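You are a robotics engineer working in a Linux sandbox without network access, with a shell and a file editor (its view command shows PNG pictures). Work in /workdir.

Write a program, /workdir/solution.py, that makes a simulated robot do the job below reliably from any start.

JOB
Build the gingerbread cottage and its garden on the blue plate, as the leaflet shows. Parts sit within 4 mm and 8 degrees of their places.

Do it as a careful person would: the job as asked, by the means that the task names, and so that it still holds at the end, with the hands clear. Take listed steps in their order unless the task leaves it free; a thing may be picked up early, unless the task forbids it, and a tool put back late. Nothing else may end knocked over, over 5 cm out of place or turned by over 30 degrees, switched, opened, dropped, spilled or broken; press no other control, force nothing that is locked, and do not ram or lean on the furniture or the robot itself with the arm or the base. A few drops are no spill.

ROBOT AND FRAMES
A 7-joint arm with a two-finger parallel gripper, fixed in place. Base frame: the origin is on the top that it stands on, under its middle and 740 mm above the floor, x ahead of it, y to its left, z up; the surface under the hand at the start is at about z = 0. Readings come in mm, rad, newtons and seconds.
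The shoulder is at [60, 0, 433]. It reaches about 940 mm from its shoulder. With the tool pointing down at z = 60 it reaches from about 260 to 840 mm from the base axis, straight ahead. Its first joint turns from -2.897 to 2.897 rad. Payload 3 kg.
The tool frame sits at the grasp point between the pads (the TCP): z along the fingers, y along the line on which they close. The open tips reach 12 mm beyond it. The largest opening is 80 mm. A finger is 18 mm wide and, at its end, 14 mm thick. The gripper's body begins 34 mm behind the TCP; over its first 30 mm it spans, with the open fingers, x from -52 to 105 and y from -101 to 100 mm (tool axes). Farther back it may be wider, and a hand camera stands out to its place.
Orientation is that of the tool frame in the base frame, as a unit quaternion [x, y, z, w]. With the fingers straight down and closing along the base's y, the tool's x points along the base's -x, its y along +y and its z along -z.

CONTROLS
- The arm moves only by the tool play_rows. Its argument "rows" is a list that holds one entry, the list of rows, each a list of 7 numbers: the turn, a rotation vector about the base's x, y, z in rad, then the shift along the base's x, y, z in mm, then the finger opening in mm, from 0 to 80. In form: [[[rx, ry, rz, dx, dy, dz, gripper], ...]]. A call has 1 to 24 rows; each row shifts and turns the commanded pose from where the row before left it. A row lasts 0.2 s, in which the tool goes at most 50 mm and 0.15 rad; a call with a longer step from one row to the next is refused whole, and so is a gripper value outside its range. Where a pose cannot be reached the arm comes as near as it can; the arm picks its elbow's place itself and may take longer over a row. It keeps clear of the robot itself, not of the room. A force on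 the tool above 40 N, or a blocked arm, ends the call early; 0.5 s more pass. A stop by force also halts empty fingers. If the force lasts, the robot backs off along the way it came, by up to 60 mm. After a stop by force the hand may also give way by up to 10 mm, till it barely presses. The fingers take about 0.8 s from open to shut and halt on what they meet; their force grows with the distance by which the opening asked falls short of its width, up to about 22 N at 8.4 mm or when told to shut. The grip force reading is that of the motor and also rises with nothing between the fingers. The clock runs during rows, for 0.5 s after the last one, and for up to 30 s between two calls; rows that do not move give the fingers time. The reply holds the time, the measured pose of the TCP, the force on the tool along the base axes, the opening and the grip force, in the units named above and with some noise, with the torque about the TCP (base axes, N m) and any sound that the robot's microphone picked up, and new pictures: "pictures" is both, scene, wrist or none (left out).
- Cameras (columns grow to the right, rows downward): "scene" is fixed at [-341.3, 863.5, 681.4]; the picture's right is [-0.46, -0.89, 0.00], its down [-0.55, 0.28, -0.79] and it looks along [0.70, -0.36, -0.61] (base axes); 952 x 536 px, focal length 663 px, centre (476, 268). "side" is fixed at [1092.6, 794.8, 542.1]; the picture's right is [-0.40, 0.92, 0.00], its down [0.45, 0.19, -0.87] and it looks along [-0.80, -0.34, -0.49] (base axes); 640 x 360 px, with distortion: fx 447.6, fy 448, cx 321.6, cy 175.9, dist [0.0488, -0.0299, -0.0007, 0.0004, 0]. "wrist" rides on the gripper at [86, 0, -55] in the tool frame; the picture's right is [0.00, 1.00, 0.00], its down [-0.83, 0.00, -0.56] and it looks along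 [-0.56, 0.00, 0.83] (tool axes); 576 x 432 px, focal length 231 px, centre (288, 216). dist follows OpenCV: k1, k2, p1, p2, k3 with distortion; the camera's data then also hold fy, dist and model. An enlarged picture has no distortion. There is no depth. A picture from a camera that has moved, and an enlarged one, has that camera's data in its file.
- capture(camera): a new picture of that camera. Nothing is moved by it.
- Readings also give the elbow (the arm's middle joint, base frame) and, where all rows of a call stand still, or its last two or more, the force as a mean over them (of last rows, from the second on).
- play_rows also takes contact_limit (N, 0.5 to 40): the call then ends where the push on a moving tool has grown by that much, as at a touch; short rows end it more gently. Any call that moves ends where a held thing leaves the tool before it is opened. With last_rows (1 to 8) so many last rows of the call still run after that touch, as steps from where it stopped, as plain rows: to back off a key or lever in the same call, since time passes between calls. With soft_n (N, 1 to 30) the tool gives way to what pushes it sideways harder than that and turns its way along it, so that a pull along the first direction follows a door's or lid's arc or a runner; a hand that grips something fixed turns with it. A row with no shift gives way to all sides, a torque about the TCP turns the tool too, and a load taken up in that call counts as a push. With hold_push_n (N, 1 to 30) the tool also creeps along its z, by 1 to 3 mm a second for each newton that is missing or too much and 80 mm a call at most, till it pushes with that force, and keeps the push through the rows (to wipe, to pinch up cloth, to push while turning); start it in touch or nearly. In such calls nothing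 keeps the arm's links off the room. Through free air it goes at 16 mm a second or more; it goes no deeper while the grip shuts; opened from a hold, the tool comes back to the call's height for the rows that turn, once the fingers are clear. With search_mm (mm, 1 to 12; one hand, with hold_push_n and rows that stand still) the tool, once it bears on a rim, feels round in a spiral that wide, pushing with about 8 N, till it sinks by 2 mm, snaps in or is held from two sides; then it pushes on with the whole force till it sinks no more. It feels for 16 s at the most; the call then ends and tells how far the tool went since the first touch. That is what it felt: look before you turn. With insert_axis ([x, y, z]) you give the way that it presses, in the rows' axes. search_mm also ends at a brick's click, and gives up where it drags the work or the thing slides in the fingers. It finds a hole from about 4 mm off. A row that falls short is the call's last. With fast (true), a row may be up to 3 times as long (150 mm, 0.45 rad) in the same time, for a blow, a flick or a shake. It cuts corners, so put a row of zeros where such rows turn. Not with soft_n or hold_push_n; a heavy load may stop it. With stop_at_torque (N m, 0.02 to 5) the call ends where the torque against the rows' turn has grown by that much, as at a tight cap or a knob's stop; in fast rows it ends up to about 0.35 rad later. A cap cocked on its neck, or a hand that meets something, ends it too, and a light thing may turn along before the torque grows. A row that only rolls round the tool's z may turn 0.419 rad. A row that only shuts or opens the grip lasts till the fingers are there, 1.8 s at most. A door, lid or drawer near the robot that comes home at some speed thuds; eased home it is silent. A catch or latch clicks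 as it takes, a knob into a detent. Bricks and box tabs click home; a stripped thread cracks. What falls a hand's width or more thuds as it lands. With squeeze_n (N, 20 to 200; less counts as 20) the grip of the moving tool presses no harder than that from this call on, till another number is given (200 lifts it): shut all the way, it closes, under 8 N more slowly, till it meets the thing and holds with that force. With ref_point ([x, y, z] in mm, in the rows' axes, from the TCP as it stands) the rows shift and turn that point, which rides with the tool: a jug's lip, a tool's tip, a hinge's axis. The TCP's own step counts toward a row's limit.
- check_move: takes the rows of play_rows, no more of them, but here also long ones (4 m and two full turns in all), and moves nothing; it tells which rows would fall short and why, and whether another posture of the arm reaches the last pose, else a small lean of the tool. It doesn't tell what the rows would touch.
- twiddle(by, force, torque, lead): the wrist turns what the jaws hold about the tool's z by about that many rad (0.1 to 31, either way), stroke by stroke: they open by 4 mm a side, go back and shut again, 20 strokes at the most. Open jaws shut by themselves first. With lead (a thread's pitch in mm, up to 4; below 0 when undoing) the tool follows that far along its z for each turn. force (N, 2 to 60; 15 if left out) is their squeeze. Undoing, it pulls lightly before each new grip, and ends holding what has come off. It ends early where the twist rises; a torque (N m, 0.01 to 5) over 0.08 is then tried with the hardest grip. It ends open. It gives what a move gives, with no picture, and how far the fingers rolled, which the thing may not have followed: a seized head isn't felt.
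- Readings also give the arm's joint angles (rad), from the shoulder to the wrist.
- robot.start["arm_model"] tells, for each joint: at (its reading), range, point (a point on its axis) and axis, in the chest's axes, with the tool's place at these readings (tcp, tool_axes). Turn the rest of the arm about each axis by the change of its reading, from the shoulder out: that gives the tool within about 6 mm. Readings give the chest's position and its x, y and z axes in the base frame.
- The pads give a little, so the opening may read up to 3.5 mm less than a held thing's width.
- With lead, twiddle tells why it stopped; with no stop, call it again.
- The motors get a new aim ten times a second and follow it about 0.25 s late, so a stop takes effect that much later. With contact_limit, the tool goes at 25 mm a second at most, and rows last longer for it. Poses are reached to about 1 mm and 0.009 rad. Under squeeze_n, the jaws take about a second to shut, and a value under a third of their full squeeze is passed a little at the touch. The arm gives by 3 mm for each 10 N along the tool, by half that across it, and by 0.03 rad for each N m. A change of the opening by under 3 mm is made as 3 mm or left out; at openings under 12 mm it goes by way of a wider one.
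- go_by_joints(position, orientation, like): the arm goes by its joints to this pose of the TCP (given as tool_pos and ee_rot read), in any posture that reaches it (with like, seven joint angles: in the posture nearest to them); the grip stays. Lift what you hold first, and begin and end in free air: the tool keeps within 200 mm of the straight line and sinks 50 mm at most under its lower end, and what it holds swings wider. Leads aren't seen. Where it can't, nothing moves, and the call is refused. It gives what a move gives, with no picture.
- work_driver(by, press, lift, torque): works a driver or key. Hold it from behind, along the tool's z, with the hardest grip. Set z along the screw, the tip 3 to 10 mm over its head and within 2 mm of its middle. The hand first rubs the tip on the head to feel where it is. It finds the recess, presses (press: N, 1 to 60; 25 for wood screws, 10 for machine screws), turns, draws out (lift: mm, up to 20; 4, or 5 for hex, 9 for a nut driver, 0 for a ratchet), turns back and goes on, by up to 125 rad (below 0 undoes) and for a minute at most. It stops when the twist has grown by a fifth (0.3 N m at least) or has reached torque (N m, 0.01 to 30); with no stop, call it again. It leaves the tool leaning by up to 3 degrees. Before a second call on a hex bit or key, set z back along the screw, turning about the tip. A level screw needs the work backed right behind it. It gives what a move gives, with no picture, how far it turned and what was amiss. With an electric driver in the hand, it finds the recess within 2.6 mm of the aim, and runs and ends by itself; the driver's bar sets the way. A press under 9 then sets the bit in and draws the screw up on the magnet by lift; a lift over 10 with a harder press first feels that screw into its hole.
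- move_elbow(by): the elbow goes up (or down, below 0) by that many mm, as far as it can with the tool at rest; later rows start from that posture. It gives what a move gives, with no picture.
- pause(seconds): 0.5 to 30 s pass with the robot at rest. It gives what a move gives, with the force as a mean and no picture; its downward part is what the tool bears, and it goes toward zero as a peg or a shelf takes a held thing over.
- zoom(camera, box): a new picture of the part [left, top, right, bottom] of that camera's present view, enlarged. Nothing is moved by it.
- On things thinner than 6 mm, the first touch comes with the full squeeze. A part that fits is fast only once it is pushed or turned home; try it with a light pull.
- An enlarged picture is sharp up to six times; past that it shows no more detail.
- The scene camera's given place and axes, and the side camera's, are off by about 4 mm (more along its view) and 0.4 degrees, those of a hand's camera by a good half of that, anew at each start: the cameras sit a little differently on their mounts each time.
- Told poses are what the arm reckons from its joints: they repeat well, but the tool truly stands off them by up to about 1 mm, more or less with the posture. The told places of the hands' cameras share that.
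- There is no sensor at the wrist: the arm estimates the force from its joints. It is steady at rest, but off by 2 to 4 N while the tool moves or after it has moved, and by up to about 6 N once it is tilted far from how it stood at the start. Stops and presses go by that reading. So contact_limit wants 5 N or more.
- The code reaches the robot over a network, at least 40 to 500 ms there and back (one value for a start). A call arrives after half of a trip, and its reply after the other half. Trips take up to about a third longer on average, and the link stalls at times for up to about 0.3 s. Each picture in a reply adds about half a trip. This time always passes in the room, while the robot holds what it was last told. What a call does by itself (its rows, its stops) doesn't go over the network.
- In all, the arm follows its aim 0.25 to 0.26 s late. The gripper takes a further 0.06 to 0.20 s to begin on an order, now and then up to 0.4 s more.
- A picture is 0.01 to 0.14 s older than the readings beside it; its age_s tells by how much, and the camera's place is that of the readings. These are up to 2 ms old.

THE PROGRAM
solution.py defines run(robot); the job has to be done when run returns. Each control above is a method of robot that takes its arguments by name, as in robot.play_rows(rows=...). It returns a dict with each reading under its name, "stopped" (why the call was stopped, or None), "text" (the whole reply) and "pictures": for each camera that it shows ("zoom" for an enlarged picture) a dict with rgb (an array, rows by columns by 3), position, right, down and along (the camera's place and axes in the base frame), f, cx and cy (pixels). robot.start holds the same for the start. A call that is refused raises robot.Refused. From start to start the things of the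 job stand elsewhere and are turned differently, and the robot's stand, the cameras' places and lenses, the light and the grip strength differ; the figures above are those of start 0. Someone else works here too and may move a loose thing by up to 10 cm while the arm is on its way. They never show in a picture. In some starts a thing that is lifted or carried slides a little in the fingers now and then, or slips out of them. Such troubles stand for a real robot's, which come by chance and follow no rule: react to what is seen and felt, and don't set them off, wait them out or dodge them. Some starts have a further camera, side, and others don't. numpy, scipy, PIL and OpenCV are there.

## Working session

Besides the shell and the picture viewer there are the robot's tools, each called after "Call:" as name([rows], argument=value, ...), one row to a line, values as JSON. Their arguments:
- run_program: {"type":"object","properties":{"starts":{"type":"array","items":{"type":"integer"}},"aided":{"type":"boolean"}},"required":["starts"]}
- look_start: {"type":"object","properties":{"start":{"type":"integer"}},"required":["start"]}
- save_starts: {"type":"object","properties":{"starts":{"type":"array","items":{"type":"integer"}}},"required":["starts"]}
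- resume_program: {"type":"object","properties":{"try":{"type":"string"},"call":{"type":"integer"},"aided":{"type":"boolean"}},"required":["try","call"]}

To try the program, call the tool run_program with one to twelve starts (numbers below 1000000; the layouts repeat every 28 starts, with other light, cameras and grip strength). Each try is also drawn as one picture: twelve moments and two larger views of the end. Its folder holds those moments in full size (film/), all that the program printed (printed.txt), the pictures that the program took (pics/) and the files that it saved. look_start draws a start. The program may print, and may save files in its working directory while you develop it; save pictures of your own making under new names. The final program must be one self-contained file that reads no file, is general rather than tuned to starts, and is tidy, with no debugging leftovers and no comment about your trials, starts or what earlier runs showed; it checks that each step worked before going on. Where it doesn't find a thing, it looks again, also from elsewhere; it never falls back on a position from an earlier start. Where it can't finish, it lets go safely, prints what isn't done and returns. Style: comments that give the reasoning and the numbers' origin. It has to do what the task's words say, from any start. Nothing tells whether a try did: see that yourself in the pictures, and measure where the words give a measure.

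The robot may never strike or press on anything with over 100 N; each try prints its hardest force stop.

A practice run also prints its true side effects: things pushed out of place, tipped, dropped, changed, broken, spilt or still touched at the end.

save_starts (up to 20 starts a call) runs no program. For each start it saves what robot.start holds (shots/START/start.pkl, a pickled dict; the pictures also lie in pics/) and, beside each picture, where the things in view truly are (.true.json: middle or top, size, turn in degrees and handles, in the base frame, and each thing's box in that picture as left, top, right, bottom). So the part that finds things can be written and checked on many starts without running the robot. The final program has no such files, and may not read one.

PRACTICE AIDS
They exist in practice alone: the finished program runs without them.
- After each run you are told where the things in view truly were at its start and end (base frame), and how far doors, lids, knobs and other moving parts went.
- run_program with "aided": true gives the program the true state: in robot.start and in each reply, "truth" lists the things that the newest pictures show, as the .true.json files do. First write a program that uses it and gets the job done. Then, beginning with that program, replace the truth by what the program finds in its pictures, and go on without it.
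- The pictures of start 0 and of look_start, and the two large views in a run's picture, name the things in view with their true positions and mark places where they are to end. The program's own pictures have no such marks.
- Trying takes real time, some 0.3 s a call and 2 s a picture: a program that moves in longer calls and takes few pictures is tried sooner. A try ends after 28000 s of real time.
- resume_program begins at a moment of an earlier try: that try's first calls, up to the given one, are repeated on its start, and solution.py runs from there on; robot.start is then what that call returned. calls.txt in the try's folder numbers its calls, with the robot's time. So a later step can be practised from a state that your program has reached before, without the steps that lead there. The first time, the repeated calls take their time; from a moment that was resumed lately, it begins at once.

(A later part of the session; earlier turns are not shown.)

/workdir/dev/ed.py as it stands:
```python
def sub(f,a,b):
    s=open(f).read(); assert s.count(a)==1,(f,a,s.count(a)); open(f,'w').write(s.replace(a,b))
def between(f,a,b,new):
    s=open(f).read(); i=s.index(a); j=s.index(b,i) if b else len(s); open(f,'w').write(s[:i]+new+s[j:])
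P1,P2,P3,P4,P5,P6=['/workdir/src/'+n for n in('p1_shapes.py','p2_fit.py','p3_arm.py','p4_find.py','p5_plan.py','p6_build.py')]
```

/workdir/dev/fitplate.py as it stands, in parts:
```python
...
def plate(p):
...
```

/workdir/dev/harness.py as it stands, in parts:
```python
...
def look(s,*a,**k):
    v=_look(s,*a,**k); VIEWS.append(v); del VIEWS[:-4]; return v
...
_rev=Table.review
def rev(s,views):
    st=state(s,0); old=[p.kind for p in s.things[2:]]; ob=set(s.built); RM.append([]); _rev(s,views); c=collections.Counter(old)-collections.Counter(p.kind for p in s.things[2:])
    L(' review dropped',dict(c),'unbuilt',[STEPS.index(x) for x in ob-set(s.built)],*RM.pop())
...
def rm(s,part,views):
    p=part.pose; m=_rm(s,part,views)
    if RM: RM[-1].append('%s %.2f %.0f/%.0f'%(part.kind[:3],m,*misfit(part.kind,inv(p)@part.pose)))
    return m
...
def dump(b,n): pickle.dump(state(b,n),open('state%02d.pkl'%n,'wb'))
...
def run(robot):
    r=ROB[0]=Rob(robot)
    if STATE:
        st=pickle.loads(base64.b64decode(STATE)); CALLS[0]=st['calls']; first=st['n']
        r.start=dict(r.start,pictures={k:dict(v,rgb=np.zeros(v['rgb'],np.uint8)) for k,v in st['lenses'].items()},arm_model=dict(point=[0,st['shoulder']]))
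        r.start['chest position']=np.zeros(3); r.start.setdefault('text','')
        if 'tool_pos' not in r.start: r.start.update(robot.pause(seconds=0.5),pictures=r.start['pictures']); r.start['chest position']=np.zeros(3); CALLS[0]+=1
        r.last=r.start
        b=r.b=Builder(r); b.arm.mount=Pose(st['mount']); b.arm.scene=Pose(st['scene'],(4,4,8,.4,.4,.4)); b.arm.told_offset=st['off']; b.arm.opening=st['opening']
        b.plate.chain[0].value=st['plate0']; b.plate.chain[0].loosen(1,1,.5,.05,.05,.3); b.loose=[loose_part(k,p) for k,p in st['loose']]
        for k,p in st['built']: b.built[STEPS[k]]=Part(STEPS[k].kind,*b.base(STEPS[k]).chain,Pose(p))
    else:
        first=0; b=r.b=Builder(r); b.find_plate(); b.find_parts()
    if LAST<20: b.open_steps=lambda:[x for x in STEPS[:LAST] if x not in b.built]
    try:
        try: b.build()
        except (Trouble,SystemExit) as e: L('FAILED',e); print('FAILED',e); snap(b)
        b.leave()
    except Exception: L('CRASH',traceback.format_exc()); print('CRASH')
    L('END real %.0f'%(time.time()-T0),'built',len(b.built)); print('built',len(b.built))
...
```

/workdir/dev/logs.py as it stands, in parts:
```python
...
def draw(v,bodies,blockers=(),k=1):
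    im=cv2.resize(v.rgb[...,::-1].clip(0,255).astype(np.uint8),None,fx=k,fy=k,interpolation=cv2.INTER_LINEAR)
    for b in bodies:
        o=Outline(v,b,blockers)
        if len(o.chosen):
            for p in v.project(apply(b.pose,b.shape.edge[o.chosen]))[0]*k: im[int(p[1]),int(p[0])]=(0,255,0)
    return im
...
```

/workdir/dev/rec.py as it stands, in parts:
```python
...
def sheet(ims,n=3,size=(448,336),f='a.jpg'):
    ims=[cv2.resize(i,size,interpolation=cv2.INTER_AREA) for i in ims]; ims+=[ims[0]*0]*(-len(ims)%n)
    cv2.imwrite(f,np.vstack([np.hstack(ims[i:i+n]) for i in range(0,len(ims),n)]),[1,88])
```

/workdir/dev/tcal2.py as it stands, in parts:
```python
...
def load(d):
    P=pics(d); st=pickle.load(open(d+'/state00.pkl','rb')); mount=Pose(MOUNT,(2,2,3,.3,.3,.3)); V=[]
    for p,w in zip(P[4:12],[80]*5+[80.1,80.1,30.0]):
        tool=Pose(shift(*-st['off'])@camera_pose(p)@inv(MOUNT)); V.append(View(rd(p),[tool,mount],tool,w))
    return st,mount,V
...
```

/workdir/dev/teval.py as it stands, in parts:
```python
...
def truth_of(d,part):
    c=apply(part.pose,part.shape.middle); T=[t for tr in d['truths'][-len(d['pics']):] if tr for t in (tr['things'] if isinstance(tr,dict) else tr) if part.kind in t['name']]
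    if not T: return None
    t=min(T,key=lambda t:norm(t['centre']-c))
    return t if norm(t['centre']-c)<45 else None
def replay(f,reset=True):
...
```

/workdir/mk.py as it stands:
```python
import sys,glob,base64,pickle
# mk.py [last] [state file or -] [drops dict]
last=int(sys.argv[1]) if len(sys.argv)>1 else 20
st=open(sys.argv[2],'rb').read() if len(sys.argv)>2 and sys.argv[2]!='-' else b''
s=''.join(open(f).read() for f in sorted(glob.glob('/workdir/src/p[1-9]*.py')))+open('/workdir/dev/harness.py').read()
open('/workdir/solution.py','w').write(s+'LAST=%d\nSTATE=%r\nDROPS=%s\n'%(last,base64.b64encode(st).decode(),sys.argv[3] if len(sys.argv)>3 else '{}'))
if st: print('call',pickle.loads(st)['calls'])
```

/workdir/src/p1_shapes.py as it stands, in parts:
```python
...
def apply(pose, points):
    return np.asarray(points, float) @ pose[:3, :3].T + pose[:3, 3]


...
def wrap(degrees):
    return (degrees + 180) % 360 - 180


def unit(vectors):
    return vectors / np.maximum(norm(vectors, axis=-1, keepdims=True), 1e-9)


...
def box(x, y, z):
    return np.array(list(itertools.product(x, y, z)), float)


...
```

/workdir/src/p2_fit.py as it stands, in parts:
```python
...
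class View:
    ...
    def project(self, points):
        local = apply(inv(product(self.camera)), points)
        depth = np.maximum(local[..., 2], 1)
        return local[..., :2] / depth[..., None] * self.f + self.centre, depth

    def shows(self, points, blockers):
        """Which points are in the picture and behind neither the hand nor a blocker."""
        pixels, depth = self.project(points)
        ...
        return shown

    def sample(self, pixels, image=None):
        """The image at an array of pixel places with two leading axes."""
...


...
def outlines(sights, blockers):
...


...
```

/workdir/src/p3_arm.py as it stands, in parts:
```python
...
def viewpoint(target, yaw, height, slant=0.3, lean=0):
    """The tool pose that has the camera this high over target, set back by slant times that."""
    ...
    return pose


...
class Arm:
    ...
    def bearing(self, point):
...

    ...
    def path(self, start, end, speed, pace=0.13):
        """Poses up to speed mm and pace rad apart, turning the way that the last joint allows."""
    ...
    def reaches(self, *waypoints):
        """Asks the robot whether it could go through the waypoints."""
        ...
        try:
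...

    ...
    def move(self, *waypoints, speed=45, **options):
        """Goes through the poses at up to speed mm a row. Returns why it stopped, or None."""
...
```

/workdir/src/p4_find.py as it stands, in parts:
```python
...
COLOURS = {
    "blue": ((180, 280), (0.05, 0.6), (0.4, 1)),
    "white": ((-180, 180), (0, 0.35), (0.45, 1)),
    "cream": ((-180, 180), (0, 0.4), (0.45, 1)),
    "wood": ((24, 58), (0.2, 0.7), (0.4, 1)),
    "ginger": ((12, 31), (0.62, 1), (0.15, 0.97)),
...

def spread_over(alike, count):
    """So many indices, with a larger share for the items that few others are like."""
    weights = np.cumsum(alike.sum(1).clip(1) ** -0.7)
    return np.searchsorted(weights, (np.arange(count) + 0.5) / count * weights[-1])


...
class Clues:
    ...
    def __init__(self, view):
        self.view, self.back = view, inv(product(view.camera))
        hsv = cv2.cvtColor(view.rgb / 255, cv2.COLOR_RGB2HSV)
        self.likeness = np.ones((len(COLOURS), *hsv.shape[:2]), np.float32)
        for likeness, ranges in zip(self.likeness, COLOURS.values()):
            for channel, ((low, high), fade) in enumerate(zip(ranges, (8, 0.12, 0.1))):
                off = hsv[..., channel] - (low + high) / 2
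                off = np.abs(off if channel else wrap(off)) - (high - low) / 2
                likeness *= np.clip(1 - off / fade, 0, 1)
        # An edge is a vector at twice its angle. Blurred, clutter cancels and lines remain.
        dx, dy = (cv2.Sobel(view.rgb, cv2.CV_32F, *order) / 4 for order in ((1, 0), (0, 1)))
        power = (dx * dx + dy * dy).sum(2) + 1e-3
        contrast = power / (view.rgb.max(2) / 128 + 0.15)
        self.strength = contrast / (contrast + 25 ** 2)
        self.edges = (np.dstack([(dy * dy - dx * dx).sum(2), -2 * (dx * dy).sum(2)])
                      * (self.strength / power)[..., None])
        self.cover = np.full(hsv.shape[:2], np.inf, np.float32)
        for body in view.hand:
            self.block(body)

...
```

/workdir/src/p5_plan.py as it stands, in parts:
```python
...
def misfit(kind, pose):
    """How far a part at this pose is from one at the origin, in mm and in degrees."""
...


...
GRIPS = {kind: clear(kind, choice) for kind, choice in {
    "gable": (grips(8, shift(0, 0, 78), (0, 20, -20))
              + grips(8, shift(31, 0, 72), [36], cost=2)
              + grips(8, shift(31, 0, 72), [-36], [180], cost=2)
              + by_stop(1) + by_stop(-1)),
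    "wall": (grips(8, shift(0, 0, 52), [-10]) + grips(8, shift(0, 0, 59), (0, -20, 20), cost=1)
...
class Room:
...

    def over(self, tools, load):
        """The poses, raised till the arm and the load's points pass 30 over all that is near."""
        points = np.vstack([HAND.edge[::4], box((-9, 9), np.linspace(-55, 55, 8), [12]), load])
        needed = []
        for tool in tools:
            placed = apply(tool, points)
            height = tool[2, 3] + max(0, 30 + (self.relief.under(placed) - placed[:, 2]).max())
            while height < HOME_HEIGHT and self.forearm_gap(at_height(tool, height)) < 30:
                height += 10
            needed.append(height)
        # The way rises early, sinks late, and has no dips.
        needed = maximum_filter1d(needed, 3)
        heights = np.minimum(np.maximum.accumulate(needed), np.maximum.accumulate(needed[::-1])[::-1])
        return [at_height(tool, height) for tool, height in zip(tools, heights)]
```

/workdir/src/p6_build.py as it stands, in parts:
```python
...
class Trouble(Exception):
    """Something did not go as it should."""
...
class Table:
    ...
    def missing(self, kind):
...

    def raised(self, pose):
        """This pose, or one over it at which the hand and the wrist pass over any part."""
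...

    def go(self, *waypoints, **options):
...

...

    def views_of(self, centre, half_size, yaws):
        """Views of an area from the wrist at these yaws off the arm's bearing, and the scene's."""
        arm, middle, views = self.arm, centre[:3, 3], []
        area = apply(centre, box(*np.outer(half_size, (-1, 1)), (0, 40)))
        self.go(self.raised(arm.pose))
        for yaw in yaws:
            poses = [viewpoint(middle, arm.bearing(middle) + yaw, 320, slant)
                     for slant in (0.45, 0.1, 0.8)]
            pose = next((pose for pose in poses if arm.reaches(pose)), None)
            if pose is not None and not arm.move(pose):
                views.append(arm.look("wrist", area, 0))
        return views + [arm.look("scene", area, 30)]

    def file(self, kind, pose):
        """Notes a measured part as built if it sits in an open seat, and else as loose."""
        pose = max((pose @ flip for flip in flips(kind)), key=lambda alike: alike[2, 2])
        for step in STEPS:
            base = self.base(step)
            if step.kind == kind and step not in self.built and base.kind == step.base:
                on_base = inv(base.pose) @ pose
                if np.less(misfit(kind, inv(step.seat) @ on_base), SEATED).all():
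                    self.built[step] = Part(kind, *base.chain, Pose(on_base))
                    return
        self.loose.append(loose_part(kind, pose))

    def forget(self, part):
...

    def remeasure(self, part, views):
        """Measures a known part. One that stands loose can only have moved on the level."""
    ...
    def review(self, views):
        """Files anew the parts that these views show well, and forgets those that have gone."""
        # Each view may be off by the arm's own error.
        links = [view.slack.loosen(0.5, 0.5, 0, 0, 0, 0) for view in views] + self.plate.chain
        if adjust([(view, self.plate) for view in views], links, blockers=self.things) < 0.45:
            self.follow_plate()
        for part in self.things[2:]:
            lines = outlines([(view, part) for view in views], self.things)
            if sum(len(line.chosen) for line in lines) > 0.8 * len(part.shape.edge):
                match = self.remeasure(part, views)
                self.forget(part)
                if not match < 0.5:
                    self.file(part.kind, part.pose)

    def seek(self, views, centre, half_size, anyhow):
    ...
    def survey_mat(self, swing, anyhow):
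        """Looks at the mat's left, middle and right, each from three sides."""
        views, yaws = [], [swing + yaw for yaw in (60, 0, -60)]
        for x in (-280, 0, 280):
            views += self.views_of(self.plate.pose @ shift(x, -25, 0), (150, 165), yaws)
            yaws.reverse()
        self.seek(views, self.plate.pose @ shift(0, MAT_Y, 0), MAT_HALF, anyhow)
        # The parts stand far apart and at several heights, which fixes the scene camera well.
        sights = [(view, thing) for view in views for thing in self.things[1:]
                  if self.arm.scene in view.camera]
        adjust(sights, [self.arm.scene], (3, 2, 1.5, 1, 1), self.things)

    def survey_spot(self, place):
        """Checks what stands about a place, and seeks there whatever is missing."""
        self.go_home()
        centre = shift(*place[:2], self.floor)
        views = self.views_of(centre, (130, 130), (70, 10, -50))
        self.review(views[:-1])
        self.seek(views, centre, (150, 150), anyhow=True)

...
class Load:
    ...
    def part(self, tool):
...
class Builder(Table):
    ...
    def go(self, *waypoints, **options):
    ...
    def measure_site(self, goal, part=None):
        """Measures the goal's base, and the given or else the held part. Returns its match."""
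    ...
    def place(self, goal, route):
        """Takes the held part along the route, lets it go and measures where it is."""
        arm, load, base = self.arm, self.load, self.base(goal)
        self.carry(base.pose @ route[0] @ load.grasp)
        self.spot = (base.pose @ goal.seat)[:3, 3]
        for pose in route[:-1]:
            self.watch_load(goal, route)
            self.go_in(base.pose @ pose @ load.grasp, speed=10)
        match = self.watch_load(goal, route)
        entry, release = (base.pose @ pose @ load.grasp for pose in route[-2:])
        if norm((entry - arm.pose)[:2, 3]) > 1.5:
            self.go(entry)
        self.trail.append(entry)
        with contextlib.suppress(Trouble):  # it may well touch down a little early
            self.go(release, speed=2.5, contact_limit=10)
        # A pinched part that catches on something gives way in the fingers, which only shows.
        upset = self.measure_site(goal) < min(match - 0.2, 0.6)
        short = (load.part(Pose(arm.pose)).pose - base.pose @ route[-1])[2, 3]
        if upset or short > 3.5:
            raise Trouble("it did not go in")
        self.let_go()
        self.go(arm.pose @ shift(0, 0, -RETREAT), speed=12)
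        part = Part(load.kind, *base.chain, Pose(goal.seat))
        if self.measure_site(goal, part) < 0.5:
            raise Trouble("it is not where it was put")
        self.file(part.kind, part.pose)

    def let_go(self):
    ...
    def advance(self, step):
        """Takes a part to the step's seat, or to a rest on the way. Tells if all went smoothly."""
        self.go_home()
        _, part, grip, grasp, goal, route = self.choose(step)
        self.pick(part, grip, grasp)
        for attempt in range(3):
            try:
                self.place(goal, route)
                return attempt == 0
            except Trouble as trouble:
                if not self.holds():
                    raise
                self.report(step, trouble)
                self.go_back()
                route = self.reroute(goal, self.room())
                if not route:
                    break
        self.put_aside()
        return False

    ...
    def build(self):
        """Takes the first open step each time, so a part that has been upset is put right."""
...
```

```bash
cd /workdir; cp solution.py old/safe1.py; grep -h ' built ' runs/05[12]*/log.txt runs/04[0-9]*/log.txt | grep -v END | awk '{print $5}' | sort -n | awk '{a[int($1*20)/20]++} END{for(k in a) print k,a[k]}' | sort -n; for r in runs/052*; do echo $r; grep -h ' built \|STEP\|review' $r/log.txt | grep -v END | awk '/STEP/{k=$5} / built /{ if ($5<0.85) print k,$0} /review/{print}' | sed 's/plate \[[^]]*\] //; s/  */ /g' | cut -c1-260; done
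```

```text
0.55 1
0.75 1
0.8 4
0.85 10
0.9 36
0.95 46
1 28
runs/052_start32
160 236 review dropped {} unbuilt [] rid 0.97 1/0 wal 0.98 2/0 gab 0.89 2/1
gable 196 285 built 0.78 0.83 sl [-0.1 -0.2] part [-5.2 -0.9 7.5 -0.4 5.4 -0.5] ERR [ 0. -1. -2.] tilt 7/5
258 358 review dropped {} unbuilt [] rac 0.84 0/0 rid 0.97 0/0 gab 0.87 2/0 gab 0.93 2/1
364 491 review dropped {} unbuilt [] rac 0.83 1/0 rid 0.97 0/0 gab 0.90 1/0 gab 0.94 0/0 wal 0.92 2/1 wal 0.95 2/0
496 674 review dropped {} unbuilt [] pos 0.89 2/0 roo 0.97 1/1 roo 1.00 1/1
874 1189 review dropped {} unbuilt [] rac 0.85 1/0 roo 0.96 1/0 roo 0.97 1/0 rid 0.99 1/1 chi 0.91 1/0 tre 0.90 2/1 tre 0.92 2/1
1015 1396 review dropped {} unbuilt [] rac 0.85 0/0 roo 0.97 0/0 roo 0.94 0/0 rid 0.98 0/0 chi 0.91 1/0 tre 0.89 1/0 tre 0.95 1/0
runs/052_start39
235 322 review dropped {} unbuilt [] rid 0.96 0/0 rac 0.88 0/0 gab 0.92 0/0 gab 0.89 2/1 wal 0.94 1/0 wal 0.94 1/0
post 764 1032 built 0.92 0.84 sl [0. 0.] part [-0.5 0.5 0.2 1.6 0. -0. ] ERR [ 0. -0. -1.] tilt 0/1
841 1138 review dropped {} unbuilt [] rac 0.86 0/0 rac 0.90 0/0 roo 0.95 1/0 roo 0.96 0/0 rid 0.95 1/0 chi 0.88 0/0 tre 0.90 0/1 tre 0.88 1/1
runs/052_start41
243 309 review dropped {} unbuilt [] rid 0.94 0/0 rac 0.88 1/0 gab 0.83 1/0 gab 0.92 1/1 wal 0.87 1/0 wal 0.96 1/0
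797 1001 review dropped {} unbuilt [] rac 0.89 0/0 roo 0.92 0/1 roo 0.93 0/0 rid 0.95 1/0 chi 0.89 0/1 tre 0.85 0/1 tre 0.84 1/1
runs/052_start44
wall 220 258 built 0.94 0.80 sl [0.2 0. ] part [-0.3 -0. 0.3 0. -0.7 -0.2] ERR [ 0. -0. -1.] tilt 0/1
231 271 review dropped {} unbuilt [] rid 0.95 0/0 rac 0.86 0/0 gab 0.85 0/0 gab 0.92 2/0 wal 0.89 1/1 wal 0.97 1/1
385 444 review dropped {} unbuilt [] tre 0.88 0/0 tre 0.80 0/0 doo 0.91 0/1 rac 0.89 0/0
444 516 review dropped {} unbuilt [] tre 0.83 0/1 doo 0.94 0/1 rac 0.87 0/0 roo 0.97 1/0 rid 0.90 1/0
725 831 review dropped {} unbuilt [] rac 0.86 0/0 roo 0.93 1/1 roo 0.93 1/1 rid 0.96 1/0 chi 0.90 1/1 tre 0.87 0/1 tre 0.88 1/1
864 1006 review dropped {} unbuilt [] rac 0.85 0/0 roo 0.92 0/0 roo 0.91 0/0 rid 0.96 0/0 chi 0.89 0/0 tre 0.89 0/0 tre 0.88 0/0
runs/052_start47
241 370 review dropped {} unbuilt [] rid 0.96 0/0 rac 0.92 0/0 gab 0.88 1/0 gab 0.95 1/0 wal 0.94 1/0 wal 0.97 0/0
door 505 750 built 0.81 0.56 sl [ 0.2 -0.1] part [-0.1 -0.5 -0.1 0.7 -0.1 -0.5] ERR! [ -1. 25. -14.] tilt 108/1
post 653 983 built 0.81 0.84 sl [ 0.6 -0.2] part [-0.2 0.6 -0.5 -0.1 -0.1 -0. ] ERR! [309. 47. -8.] tilt 0/0
711 1071 review dropped {} unbuilt [] rac 0.93 0/0 roo 0.97 1/0 roo 0.93 1/0 rid 0.94 1/0 chi 0.86 1/0 tre 0.90 1/1 tre 0.91 1/0
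cap 817 1241 built 0.76 0.75 sl [0. 0.1] part [ 0.3 -0.6 0.7 0. -0.5 0. ] 
828 1259 review dropped {} unbuilt [] rac 0.92 0/0 roo 0.97 0/0 roo 0.92 0/0 rid 0.96 0/0 chi 0.89 0/0 tre 0.89 0/0 tre 0.91 0/0
runs/052_start52
233 333 review dropped {} unbuilt [] rid 0.95 0/0 rac 0.89 1/0 gab 0.87 1/0 gab 0.94 1/0 wal 0.91 0/0 wal 0.96 0/1
795 1129 review dropped {} unbuilt [] rac 0.90 1/0 roo 0.91 0/0 roo 0.92 1/1 rid 0.95 0/0 chi 0.87 1/0 tre 0.85 1/0 tre 0.77 1/1
```

```bash
cd /workdir; cat dev/logs.py; cat dev/teval.py; cat dev/mont.py; ls runs/052_start47 | head -100 | tr '\n' ' '
```

```text
import sys,pickle,glob,os
src=''.join(open(f).read() for f in sorted(glob.glob('/workdir/src/p[1-9]*.py')))
exec(src,globals())
from layout import true_plate,kit_poses,KIT
def mkview(l,mount,scene,spread=(0,)*6):
    tool=Pose(l['tool'],spread)
    v=View(dict(rgb=l['rgb'],f=l['f'],cx=l['c'][0],cy=l['c'][1]),[tool,mount] if l['cam']=='wrist' else [scene],tool,l['width']); v.rgb=l['rgb'].astype(np.float32); v.tag=l['tag']
    return v
def draw(v,bodies,blockers=(),k=1):
    im=cv2.resize(v.rgb[...,::-1].clip(0,255).astype(np.uint8),None,fx=k,fy=k,interpolation=cv2.INTER_LINEAR)
    for b in bodies:
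        o=Outline(v,b,blockers)
        if len(o.chosen):
            for p in v.project(apply(b.pose,b.shape.edge[o.chosen]))[0]*k: im[int(p[1]),int(p[0])]=(0,255,0)
    return im
np.set_printoptions(suppress=True,linewidth=200,precision=2)
from rec import *
from multiprocessing import Pool
import collections,re
def truth_of(d,part):
    c=apply(part.pose,part.shape.middle); T=[t for tr in d['truths'][-len(d['pics']):] if tr for t in (tr['things'] if isinstance(tr,dict) else tr) if part.kind in t['name']]
    if not T: return None
    t=min(T,key=lambda t:norm(t['centre']-c))
    return t if norm(t['centre']-c)<45 else None
def replay(f,reset=True):
    d=pickle.load(open(f,'rb')); b=builder(d['st']); V=views_of(d,b.arm); q=list(V); b.arm.look=lambda *a,**k:q.pop(0)
    if d['tag']=='loose':
        part=b.loose[d['st']['n']]; p0=part.pose; m=b.measure_loose(part)
    else:
        k,seat,base=d['goal']; goal=Step(k,seat,[],base)
        if d['tag']=='held':
            if reset: b.load.slide.value=np.eye(4)
            p0=b.load.part(V[1].tool).pose; m=b.measure_site(goal); part=b.load.part(V[1].tool)
        else:
            part=Part(k,*b.base(goal).chain,Pose(seat)); p0=part.pose; m=b.measure_site(goal,part)
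    return d,b,V,part,p0,m
def job(f):
    t0=time.time(); DBG[:]=[]; d,b,V,part,p0,m=replay(f); t=truth_of(d,part); mid=part.shape.middle
    tilt=lambda p:np.degrees(np.arccos(min(1,p[2,2])))
    r=dict(dbg=list(DBG),f=f[8:-4],tag=d['tag'],kind=part.kind,m=m,t=time.time()-t0,move=norm(apply(part.pose,mid)-apply(p0,mid)),turn=norm(twist(inv(p0)@part.pose)[3:]),site=getattr(b,'site_match',0),tw=twist(b.load.slide.value) if d['tag']=='held' else twist(inv(p0)@part.pose))
    if t: r.update(e=t['centre']-apply(part.pose,mid),e0=t['centre']-apply(p0,mid),et=t['tilt']-tilt(part.pose),et0=t['tilt']-tilt(p0))
    return r
if __name__=='__main__':
    tags=sys.argv[1].split(','); kinds=sys.argv[3].split(',') if len(sys.argv)>3 else None
    F=[]
    for f in sorted(glob.glob('../runs/'+sys.argv[2]+'/v*_*.jpg')):
        g=re.match(r'(.*)/v(\d+)_(\w+?)_(\w+)',f)
        if g and g[3] in tags and (not kinds or g[4] in kinds): F.append(f'{g[1]}/m{g[2]}.pkl')
    with Pool(2) as p: R=p.map(job,F,4)
    pickle.dump(R,open('eval.pkl','wb'))
    for tag in tags:
        for k in GRIPS:
            A=[r for r in R if r['tag']==tag and r['kind']==k]
            if not A: continue
            Q=[r for r in A if 'e' not in r or (norm(r['e0'])<2.5 and abs(r['et0'])<3)]; S=[r for r in A if not any(r is q for q in Q)]
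            pc=lambda v:'%.1f/%.1f'%(np.median(v),np.max(v)) if len(v) else '-'
            print('%-5s %-7s n%3d match %.2f/%.2f move %s turn %s'%(tag,k[:7],len(Q),np.nanmedian([r['m'] for r in Q]),np.nanmin([r['m'] for r in Q]),pc([r['move'] for r in Q]),pc([r['turn'] for r in Q])),
                  'mean',np.mean([r['tw'] for r in Q],0)[[0,2,4]].round(1),'| slid n%d err %s tilt %s'%(len(S),pc([norm(r['e']) for r in S]),pc([abs(r['et']) for r in S])) if S else '')
    print('t %.1f'%np.mean([r['t'] for r in R]),'bad:',[(r['f'][4:].replace('start','s').replace('/m',':'),round(float(r['move']))) for r in R if (norm(r['e'])>3.2 or abs(r['et'])>4 if 'e' in r else r['move']>3)][:30])
import sys,cv2,glob,numpy as np
# mont.py dir pattern... -> dev/a.jpg
d=sys.argv[1]; fs=[f for p in sys.argv[2:] for f in sorted(glob.glob(f'{d}/{p}*.jpg'))]
ims=[cv2.imread(f) for f in fs]; W=max(1344,max(i.shape[1] for i in ims)); rows=[]; cur=[]
for f,i in zip(fs,ims):
    cv2.putText(i,f.split('/')[-1],(4,14),0,0.5,(0,255,255),1)
    if sum(c.shape[1] for c in cur)+i.shape[1]>W: rows.append(cur); cur=[]
    cur.append(i)
rows.append(cur)
out=np.vstack([np.pad(np.hstack(r),((0,0),(0,W-sum(c.shape[1] for c in r)),(0,0))) for r in rows])
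cv2.imwrite('/workdir/dev/a.jpg',out,[1,88])
calls.txt film film.png log.txt m0058.pkl m0060.pkl m0062.pkl m0071.pkl m0075.pkl m0079.pkl m0084.pkl m0089.pkl m0091.pkl m0093.pkl m0102.pkl m0106.pkl m0110.pkl m0115.pkl m0120.pkl m0122.pkl m0124.pkl m0143.pkl m0147.pkl m0151.pkl m0155.pkl m0159.pkl m0163.pkl m0168.pkl m0173.pkl m0175.pkl m0177.pkl m0205.pkl m0209.pkl m0213.pkl m0217.pkl m0221.pkl m0225.pkl m0230.pkl m0246.pkl m0248.pkl m0250.pkl m0266.pkl m0270.pkl m0274.pkl m0279.pkl m0284.pkl m0286.pkl m0288.pkl m0303.pkl m0307.pkl m0311.pkl m0316.pkl m0321.pkl m0323.pkl m0325.pkl m0333.pkl m0337.pkl m0341.pkl m0346.pkl m0351.pkl m0353.pkl m0355.pkl m0364.pkl m0368.pkl m0372.pkl m0377.pkl m0382.pkl m0384.pkl m0386.pkl m0395.pkl m0399.pkl m0403.pkl m0408.pkl m0413.pkl m0415.pkl m0417.pkl m0425.pkl m0429.pkl m0433.pkl m0438.pkl m0443.pkl m0445.pkl m0447.pkl m0456.pkl m0460.pkl m0464.pkl m0469.pkl m0474.pkl m0476.pkl m0478.pkl m0488.pkl m0492.pkl m0496.pkl m0500.pkl m0505.pkl m0510.pkl m0512.pkl m0514.pkl m0537.pkl m0541.pkl 
```

```bash
cd /workdir/dev; cat > e1.py <<'E'
from ed import *
sub(P4,'''        hsv = cv2.cvtColor(view.rgb / 255, cv2.COLOR_RGB2HSV)
        self.likeness = np.ones((len(COLOURS), *hsv.shape[:2]), np.float32)
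        for likeness, ranges in zip(self.likeness, COLOURS.values()):
            for channel, ((low, high), fade) in enumerate(zip(ranges, (8, 0.12, 0.1))):
                off = hsv[..., channel] - (low + high) / 2
                off = np.abs(off if channel else wrap(off)) - (high - low) / 2
                likeness *= np.clip(1 - off / fade, 0, 1)
''','''        self.likeness = colour_maps(view.rgb)
''')
sub(P4,'np.full(hsv.shape[:2], np.inf, np.float32)','np.full(view.rgb.shape[:2], np.inf, np.float32)')
sub(P4,'''def spread_over(alike, count):''','''def colour_maps(rgb):
    """For each of the colours, how well each pixel fits it, from 0 to 1."""
    hsv = cv2.cvtColor(rgb / 255, cv2.COLOR_RGB2HSV)
    maps = np.ones((len(COLOURS), *rgb.shape[:2]), np.float32)
    for likeness, ranges in zip(maps, COLOURS.values()):
        for channel, ((low, high), fade) in enumerate(zip(ranges, (8, 0.12, 0.1))):
            off = hsv[..., channel] - (low + high) / 2
            off = np.abs(off if channel else wrap(off)) - (high - low) / 2
            likeness *= np.clip(1 - off / fade, 0, 1)
    return maps


def skin_seen(views, part, blockers):
    """How many times over the views show the part's skin, and the share that has its colours."""
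    shape, fits = part.shape, np.zeros(0)
    some = np.arange(0, len(shape.skin), len(shape.skin) // 300 + 1)
    for view in views:
        to_eye = unit(apply(inv(part.pose), view.eye) - shape.skin[some])
        chosen = some[(shape.normal[some] * to_eye).sum(1) > 0.2]
        chosen = chosen[view.shows(apply(part.pose, shape.skin[chosen]), {part, *blockers})]
        if len(chosen):
            rgb = view.sample(view.project(apply(part.pose, shape.skin[None, chosen]))[0])
            colours = [list(COLOURS).index(colour) for colour in shape.skin_colour[chosen]]
            fits = np.r_[fits, colour_maps(rgb)[colours, 0, range(len(chosen))]]
    return len(fits) / len(some), (fits.sum() + 1) / (len(fits) + 1)


def spread_over(alike, count):''')
E
python3 e1.py; cat > ttint.py <<'E'
from teval import *
def job(f):
    try: d,b,V,part,p0,m=replay(f)
    except Exception as e: return None
    t=truth_of(d,part); vs=V[-2:] if d['tag']!='loose' else V[-1:]
    r=dict(f=f[8:-4],tag=d['tag'],kind=part.kind,m=m,s=skin_seen(vs,part,b.things),each=[skin_seen([v],part,b.things) for v in vs],e=norm(t['centre']-apply(part.pose,part.shape.middle)) if t else -1)
    return r
if __name__=='__main__':
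    tags=sys.argv[1].split(','); F=[]
    for pat in sys.argv[2:]:
      for f in sorted(glob.glob('../runs/'+pat+'/v*_*.jpg')):
        g=re.match(r'(.*)/v(\d+)_(\w+?)_(\w+)',f)
        if g and g[3] in tags: F.append(f'{g[1]}/m{g[2]}.pkl')
    with Pool(2) as p: R=[r for r in p.map(job,F,4) if r]
    pickle.dump(R,open('tint.pkl','wb'))
    for tag in tags:
      for k in GRIPS:
        A=[r for r in R if r['tag']==tag and r['kind']==k]
        if A: print(tag,k[:7],len(A),'match',np.sort([r['m'] for r in A])[[0,1,2,len(A)//2]],'colour',np.sort([r['s'][1] for r in A])[[0,1,2,len(A)//2]],'seen',np.sort([r['s'][0] for r in A])[[0,len(A)//2]])
    print([(r['f'],r['kind'],round(r['m'],2),np.round(r['each'],2)[:,1].tolist(),round(r['e'])) for r in R if r['s'][1]<0.7 or r['m']<0.7][:30])
E
export OMP_NUM_THREADS=1; time python3 ttint.py built '03*' '04*' '05[012]*'
```

```text
built gable 42 match [0.82 0.89 0.91 0.95] colour [0.86 0.87 0.87 0.92] seen [0.08 0.46]
built wall 41 match [0.52 0.79 0.87 0.96] colour [0.61 0.69 0.69 0.91] seen [0.19 0.36]
built roof pa 31 match [0.62 0.88 0.89 0.96] colour [0.18 0.37 0.38 0.78] seen [0.21 0.59]
built ridge 15 match [0.26 0.89 0.91 0.94] colour [0.13 0.83 0.84 0.89] seen [0.48 0.6 ]
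built gumdrop 42 match [0.99 0.99 0.99 1.  ] colour [0.91 0.91 0.93 0.96] seen [0.7  0.87]
built chimney 16 match [0.84 0.84 0.87 0.89] colour [0.52 0.53 0.53 0.66] seen [0.39 0.54]
built door 16 match [0.36 0.58 0.72 0.96] colour [0.01 0.19 0.52 0.88] seen [0.07 0.16]
built tree 31 match [0.25 0.81 0.81 0.91] colour [0.03 0.51 0.56 0.88] seen [0.18 0.36]
built post 51 match [0.84 0.84 0.87 0.96] colour [0.78 0.85 0.89 0.96] seen [0.05 0.35]
built stem 10 match [1. 1. 1. 1.] colour [0.57 0.64 0.67 0.83] seen [0.18 0.18]
built cap 10 match [0.75 0.85 0.95 1.  ] colour [0.83 0.88 0.88 0.9 ] seen [0.44 0.49]
[('031_start1/m0271', 'wall', np.float64(0.52), [0.68, 0.6], 18), ('031_start25/m0420', 'chimney', np.float64(0.92), [0.29, 0.74], 1), ('031_start25/m0455', 'door', np.float64(0.36), [0.01, 0.01], -1), ('031_start3/m1260', 'tree', np.float64(0.81), [0.95, 0.25], 1), ('031_start6/m0258', 'roof panel', np.float64(0.62), [0.25, 0.92], 0), ('031_start6/m0318', 'ridge', np.float64(0.26), [0.15, 0.12], -1), ('032_start1/m0257', 'wall', np.float64(0.97), [1.0, 0.66], 1), ('032_start1/m0358', 'roof panel', np.float64(0.98), [0.61, 0.78], 1), ('032_start1/m0561', 'chimney', np.float64(0.87), [0.42, 0.69], 1), ('032_start25/m0496', 'chimney', np.float64(0.91), [0.27, 0.74], 0), ('032_start3/m0370', 'roof panel', np.float64(0.98), [0.32, 0.69], 1), ('032_start3/m0621', 'door', np.float64(0.72), [0.94, 0.07], 1), ('032_start3/m0664', 'tree', np.float64(0.81), [0.82, 0.27], 2), ('032_start6/m0326', 'roof panel', np.float64(0.98), [0.1, 1.0], 2), ('032_start6/m0720', 'tree', np.float64(0.25), [0.04, 0.04], -1), ('036_start1/m0470', 'wall', np.float64(0.97), [1.0, 0.67], 1), ('036_start1/m0551', 'roof panel', np.float64(0.96), [0.6, 0.77], 1), ('036_start1/m0801', 'chimney', np.float64(0.88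), [0.66, 0.67], 1), ('036_start1/m1092', 'stem', np.float64(1.0), [0.92, 0.56], -1), ('036_start25/m0507', 'chimney', np.float64(0.92), [0.28, 0.76], 0), ('036_start3/m0276', 'roof panel', np.float64(0.99), [0.23, 0.69], 1), ('036_start3/m0486', 'chimney', np.float64(0.89), [0.56, 0.81], 1), ('036_start3/m0530', 'door', np.float64(0.82), [1.0, 0.1], 1), ('036_start3/m0563', 'tree', np.float64(0.88), [0.8, 0.44], 1), ('052_start32/m0652', 'chimney', np.float64(0.88), [0.5, 0.82], 0), ('052_start39/m0271', 'roof panel', np.float64(0.97), [0.61, 0.96], 1), ('052_start39/m0468', 'chimney', np.float64(0.91), [0.58, 0.73], 1), ('052_start41/m0467', 'chimney', np.float64(0.91), [0.39, 0.89], 2), ('052_start41/m0752', 'stem', np.float64(1.0), [0.98, 0.4], -1), ('052_start44/m0505', 'chimney', np.float64(0.84), [0.17, 0.93], 1)]
real	0m24.109s
user	0m43.903s
sys	0m1.610s
```

```bash
cd /workdir/dev; export OMP_NUM_THREADS=1; sed -i "s/print(\[(r\['f'\],r\['kind'\],round(r\['m'\],2),np.round(r\['each'\],2)\[:,1\].tolist(),round(r\['e'\])) for r in R if .*/print([(r['f'][:3]+r['f'][9:],r['kind'][:4],round(float(r['m']),2),round(float(r['s'][1]),2),round(r['e'])) for r in R if r['s'][1]<0.35][:30])/" ttint.py; time python3 ttint.py loose,held '03*' '04*' '05[012]*'
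```

```text
loose gable 172 match [0.62 0.67 0.67 0.97] colour [0.59 0.61 0.64 0.98] seen [0.03 0.04]
loose wall 163 match [0.19 0.67 0.73 0.96] colour [0.36 0.68 0.69 0.9 ] seen [0.04 0.08]
loose roof pa 96 match [0.79 0.8  0.8  0.96] colour [0.85 0.87 0.88 0.98] seen [0.02 0.04]
loose ridge 47 match [0.06 0.18 0.9  0.95] colour [0.24 0.53 0.79 0.9 ] seen [0.2  0.22]
loose gumdrop 135 match [0. 0. 0. 1.] colour [0.01 0.01 0.01 0.82] seen [0.37 0.4 ]
loose chimney 48 match [0.76 0.77 0.78 0.9 ] colour [0.07 0.1  0.16 0.36] seen [0.11 0.24]
loose door 48 match [0.71 0.8  0.8  0.96] colour [0.75 0.77 0.91 0.98] seen [0.07 0.07]
loose tree 120 match [0.63 0.64 0.7  0.94] colour [0.29 0.31 0.33 0.99] seen [0.07 0.09]
loose post 170 match [0.23 0.38 0.53 0.98] colour [0.05 0.14 0.15 0.87] seen [0.05 0.39]
loose stem 33 match [0.9  0.95 0.96 0.99] colour [0.79 0.8  0.89 0.92] seen [0.2 0.2]
loose cap 30 match [0.7  0.71 0.79 1.  ] colour [0.87 0.88 0.89 0.92] seen [0.32 0.36]
held gable 138 match [0.34 0.44 0.81 0.92] colour [0.79 0.81 0.82 0.9 ] seen [0.07 0.34]
held wall 286 match [0.03 0.04 0.04 0.89] colour [0.06 0.12 0.17 0.87] seen [0.07 0.29]
held roof pa 93 match [0.55 0.58 0.59 0.94] colour [0.61 0.66 0.69 0.88] seen [0.05 0.31]
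held ridge 45 match [0.87 0.88 0.89 0.91] colour [0.75 0.75 0.76 0.86] seen [0.39 0.47]
held gumdrop 126 match [0.88 0.88 0.89 0.98] colour [0.22 0.23 0.25 0.54] seen [0.37 0.58]
held chimney 49 match [0.67 0.69 0.69 0.83] colour [0.31 0.32 0.35 0.64] seen [0.28 0.51]
held door 64 match [0.7  0.72 0.77 0.92] colour [0.1  0.16 0.2  0.91] seen [0.   0.07]
held tree 108 match [0.27 0.29 0.32 0.91] colour [0.15 0.16 0.18 0.87] seen [0.1  0.33]
held post 174 match [0.67 0.77 0.8  0.96] colour [0.12 0.28 0.31 0.71] seen [0.04 0.38]
held stem 33 match [0.88 0.9  0.92 0.96] colour [0.45 0.52 0.53 0.85] seen [0.3  0.35]
held cap 30 match [0.77 0.81 0.82 0.93] colour [0.58 0.67 0.68 0.79] seen [0.35 0.36]
[('03125/m0293', 'gumd', 0.98, 0.03, 1), ('03125/m0310', 'gumd', 0.89, 0.32, 1), ('03125/m0323', 'gumd', 0.97, 0.03, 1), ('03125/m0339', 'gumd', 0.94, 0.28, 0), ('03125/m0349', 'gumd', 0.0, 0.01, -1), ('03125/m0370', 'gumd', 0.99, 0.01, 1), ('03125/m0386', 'gumd', 0.99, 0.25, 0), ('03125/m0397', 'chim', 0.96, 0.27, 1), ('03125/m0399', 'chim', 0.91, 0.27, 1), ('03125/m0415', 'chim', 0.75, 0.31, 2), ('03125/m0445', 'door', nan, 0.1, 4), ('0313/m1113', 'ridg', 0.18, 0.24, -1), ('0313/m1148', 'chim', 0.92, 0.34, 0), ('0321/m0442', 'gumd', 1.0, 0.1, 1), ('0321/m0475', 'gumd', 0.99, 0.16, 1), ('0321/m0506', 'gumd', 0.99, 0.05, 1), ('0321/m0522', 'gumd', 0.88, 0.23, 1), ('0321/m0596', 'door', 0.93, 0.32, 1), ('03225/m0383', 'gumd', 0.96, 0.03, 4), ('03225/m0414', 'gumd', 0.99, 0.02, 3), ('03225/m0430', 'gumd', 0.93, 0.26, 0), ('03225/m0444', 'gumd', 0.98, 0.02, 1), ('03225/m0460', 'gumd', 0.97, 0.25, 1), ('03225/m0521', 'door', 0.7, 0.2, 1), ('03225/m0525', 'door', 0.92, 0.25, 1), ('0323/m0453', 'gumd', 0.98, 0.26, 1), ('0323/m0484', 'gumd', 1.0, 0.09, 1), ('0323/m0511', 'gumd', 0.0, 0.01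, -1), ('0323/m0534', 'gumd', 0.99, 0.09, 1), ('0323/m0562', 'chim', 0.91, 0.25, 1)]
real	3m30.002s
user	6m31.936s
sys	0m17.763s
```

```bash
cd /workdir/dev; cat > t1.py <<'E'
from teval import *
ims=[]
for f in ['031_start25/m0293','032_start1/m0442','031_start25/m0397','032_start6/m0326','052_start44/m0505','052_start47/m0505']:
    d,b,V,part,p0,m=replay('../runs/'+f+'.pkl'); v=V[-1] if d['tag']=='loose' else V[-2]
    sh=part.shape; ch=np.flatnonzero((sh.normal*unit(apply(inv(part.pose),v.eye)-sh.skin)).sum(1)>0.2); ch=ch[v.shows(apply(part.pose,sh.skin[ch]),{part,*b.things})]
    hsv=cv2.cvtColor(v.sample(v.project(apply(part.pose,sh.skin[None,ch]))[0])/255,cv2.COLOR_RGB2HSV)[0]
    print(f,part.kind,np.percentile(hsv,[10,50,90],axis=0).T.round(2).tolist())
    ims.append(draw(v,[part],b.things))
sheet(ims,3,(400,300))
E
python3 t1.py
```

```text
031_start25/m0293 gumdrop [[4.64, 14.48, 19.64], [0.9, 0.97, 0.99], [0.11, 0.26, 0.37]]
032_start1/m0442 gumdrop [[4.63, 14.44, 17.78], [0.92, 0.98, 0.99], [0.15, 0.29, 0.46]]
031_start25/m0397 chimney [[15.83, 19.78, 35.02], [0.09, 0.88, 0.93], [0.22, 0.35, 0.5]]
032_start6/m0326 roof panel [[15.87, 19.32, 22.87], [0.2, 0.49, 0.62], [0.54, 0.77, 0.82]]
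052_start44/m0505 chimney [[11.68, 16.64, 20.03], [0.06, 0.91, 0.96], [0.19, 0.27, 0.51]]
052_start47/m0505 door [[3.57, 31.53, 217.87], [0.11, 0.18, 0.8], [0.12, 0.33, 0.6]]
```

View /workdir/dev/a.jpg

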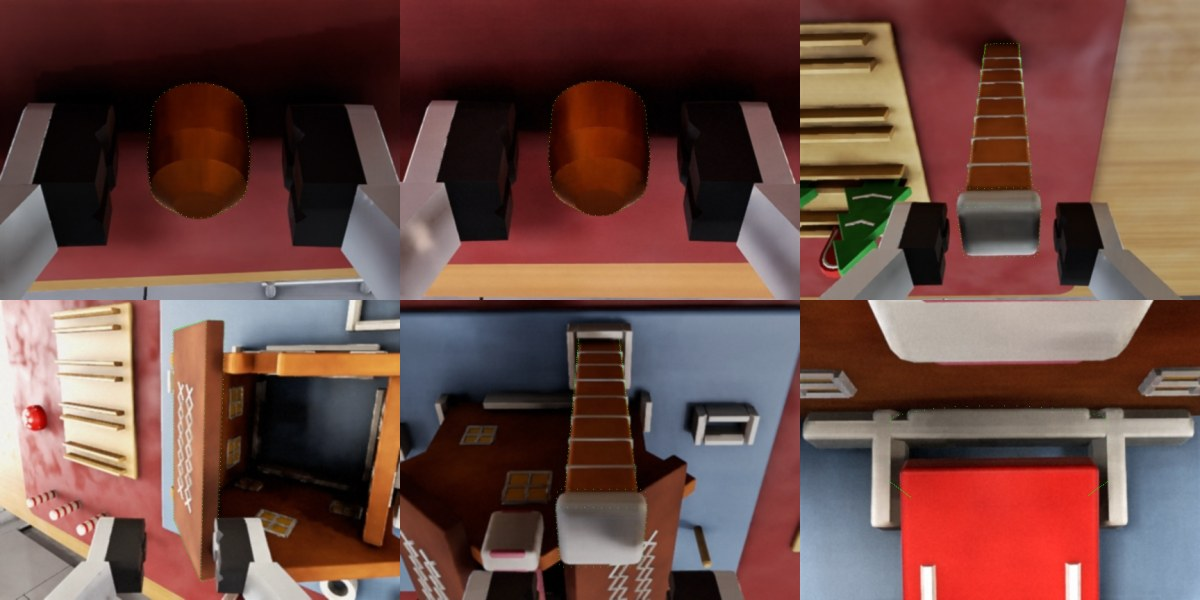

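```bash
cd /workdir/dev; cat > e1.py <<'E'
from ed import *
between(P6,'    def views_of(','    def file(','''    def views_of(self, centre, half_size, yaws, height, slant):
        """Views of an area from the wrist at these yaws off the arm's bearing, and the scene's."""
        arm, middle, room, views = self.arm, centre[:3, 3], self.room(), []
        area = apply(centre, box(*np.outer(half_size, (-1, 1)), (0, 40)))
        self.go(self.raised(arm.pose))
        for yaw in yaws:
            poses = [viewpoint(middle, arm.bearing(middle) + yaw, height, slant + change)
                     for change in (0, -0.3, 0.3, -0.6)]
            pose = next((pose for pose in poses if arm.reaches(pose)), None)
            if pose is not None and not arm.move(*room.over(arm.path(arm.pose, pose, 45))):
                views.append(arm.look("wrist", area, 0))
        return views + [arm.look("scene", area, 30)]

''')
sub(P6,'(150, 165), yaws)','(150, 165), yaws, 320, 0.45)')
sub(P6,'''            lines = outlines([(view, part) for view in views], self.things)
            if sum(len(line.chosen) for line in lines) > 0.8 * len(part.shape.edge):
                match = self.remeasure(part, views)
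                self.forget(part)
                if not match < 0.5:
                    self.file(part.kind, part.pose)
''','''            if skin_seen(views, part, self.things)[0] > 0.25:  # half of what one clear view shows
                match = self.remeasure(part, views)
                self.forget(part)
                if not match < 0.5 and skin_seen(views, part, self.things)[1] > 0.25:
                    self.file(part.kind, part.pose)
''')
sub(P6,'''        """Checks what stands about a place, and seeks there whatever is missing."""''','''        """Checks what stands about a place, and seeks there whatever is missing.

        The views come from all round, and are flat enough to see under the eaves.
        """''')
sub(P6,'(130, 130), (70, 10, -50))','(130, 130), (-80, 10, 100, 190), 270, 0.75)')
sub(P5,'def over(self, tools, load):','def over(self, tools, load=np.zeros((0, 3))):')
sub(P6,'''        """Takes the held part along the route, lets it go and measures where it is."""''','''        """Takes the held part along the route, lets it go, and tells if it is clearly there."""''')
sub(P6,'''        if self.measure_site(goal, part) < 0.5:
            raise Trouble("it is not where it was put")
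        self.file(part.kind, part.pose)
''','''        match = self.measure_site(goal, part)
        if match < 0.5:
            raise Trouble("it is not where it was put")
        self.file(part.kind, part.pose)
        return match > 0.8  # up to that, the edges of an empty slot may pass for the part's
''')
sub(P6,'''                self.place(goal, route)
                return attempt == 0
''','''                return self.place(goal, route) and attempt == 0
''')
s=open('harness.py').read()
s=s.replace("RM[-1].append('%s %.2f %.0f/%.0f'%(part.kind[:3],m,*misfit(part.kind,inv(p)@part.pose)))","RM[-1].append('%s %.2f s%.1f c%.2f %.0f/%.0f'%(part.kind[:3],m,*skin_seen(views,part,s.things),*misfit(part.kind,inv(p)@part.pose)))")
s=s.replace("_rev(s,views); c=","""_rev(s,views); pickle.dump(dict(st=st,truths=ROB[0].truths,views=[dict(rgb=cv2.imencode('.jpg',v.rgb.round().astype(np.uint8),[1,97])[1],f=v.f,c=v.centre,tool=v.tool.value,cam='wrist',width=s.arm.width) for v in views]),open('r%04d.pkl'%CALLS[0],'wb')); c=""")
open('harness.py','w').write(s)
E
python3 e1.py; cd ..; python3 - <<'E'
import pickle
s=pickle.load(open('runs/052_start47/state12.pkl','rb')); print(s['calls'],len(s['built']))
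E
sed -n 500,508p runs/052_start47/calls.txt | cut -c1-150; cat dev/mkstate.py
```

```text
505 12
500 746.4 s zoom
501 748.2 s play_rows
502 750.3 s play_rows
503 750.7 s zoom
504 751.3 s zoom
505 752.0 s zoom
506 756.7 s play_rows
507 757.3 s check_move
508 761.8 s play_rows
import sys,pickle
# mkstate.py runs/X/sNNNN.pkl -> dev/state.pkl (the state of a seek or measure record)
d=pickle.load(open(sys.argv[1],'rb'))['st']; d['load']=None; pickle.dump(d,open('/workdir/dev/state.pkl','wb'))
```

```bash
cd /workdir; python3 - <<'E'
s=open('dev/harness.py').read()
s=s.replace("        try: b.build()\n","        try:\n            if DROPS.get('survey'): b.survey_spot(b.plate.pose[:3,3])\n            b.build()\n")
open('dev/harness.py','w').write(s)
E
python3 mk.py 20 runs/052_start47/state12.pkl "{'survey':1}"
```

```text
call 505
```

Call:
resume_program(try="052_start47", call=505, aided=true)

```text
start 47: the program ran to its end; ended at 2720 s after 1089 calls; force stops 0; side effects: none; picture: runs/055_start47/film.png
truly, at the start (base frame, mm): cottage plate middle [283.0, 458.0, 28.0], turned -179.0 degrees; gingerbread gable middle [519.0, 417.0, 67.0], turned -179.0 degrees; gingerbread gable middle [520.0, 367.0, 67.0], turned -179.0 degrees; gingerbread wall middle [517.0, 517.0, 46.0], turned -179.0 degrees; gingerbread wall middle [518.0, 467.0, 46.0], turned -179.0 degrees; gingerbread roof panel middle [49.0, 409.0, 42.0], turned -179.0 degrees; gingerbread roof panel middle [50.0, 359.0, 42.0], turned -179.0 degrees; wafer ridge middle [281.0, 618.0, 23.0], turned -89.0 degrees; orange gumdrop middle [111.0, 590.0, 17.0], turned -179.0 degrees; orange gumdrop middle [56.0, 590.0, 17.0], turned -179.0 degrees; orange gumdrop middle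 [1.0, 589.0, 17.0], turned -179.0 degrees; biscuit door middle [47.0, 509.0, 39.0], turned -179.0 degrees; biscuit tree middle [82.0, 460.0, 53.0], turned -179.0 degrees; biscuit tree middle [14.0, 459.0, 53.0], turned -179.0 degrees; fudge chimney middle [-75.0, 368.0, 71.0], turned -179.0 degrees; peppermint post middle [621.0, 598.0, 28.0], turned -179.0 degrees
truly, at the end (base frame, mm): cottage plate middle [283.0, 458.0, 28.0], turned -179.0 degrees; gingerbread gable middle [283.0, 486.0, 70.0], turned -179.0 degrees; gingerbread gable middle [284.0, 398.0, 70.0], turned -179.0 degrees; gingerbread wall middle [240.0, 441.0, 49.0], turned 91.0 degrees; gingerbread wall middle [328.0, 442.0, 49.0], turned 91.0 degrees; gingerbread roof panel middle [243.0, 439.0, 103.0], turned 91.0 degrees; gingerbread roof panel middle [325.0, 441.0, 103.0], turned 91.0 degrees; wafer ridge middle [283.0, 442.0, 127.0], turned -179.0 degrees; orange gumdrop middle [283.0, 477.0, 141.0], turned -178.0 degrees; orange gumdrop middle [283.0, 406.0, 141.0], turned -178.0 degrees; orange gumdrop middle [283.0, 441.0, 141.0], turned -178.0 degrees; biscuit door middle [283.0, 499.0, 42.0], turned -179.0 degrees; biscuit tree middle [184.0, 407.0, 56.0], turned -179.0 degrees; biscuit tree middle [383.0, 420.0, 56.0], turned -179.0 degrees; fudge chimney middle [254.0, 366.0, 79.0], turned -179.0 degrees; peppermint post middle [207.0, 551.0, 36.0], turned 30.0 degrees
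T 17 it did not go in; T 18 none was found; T 18 none was found; T 18 none was found; T 18 none was found; T 18 none was found; T 18 none was found; FAILED 
built 19
```

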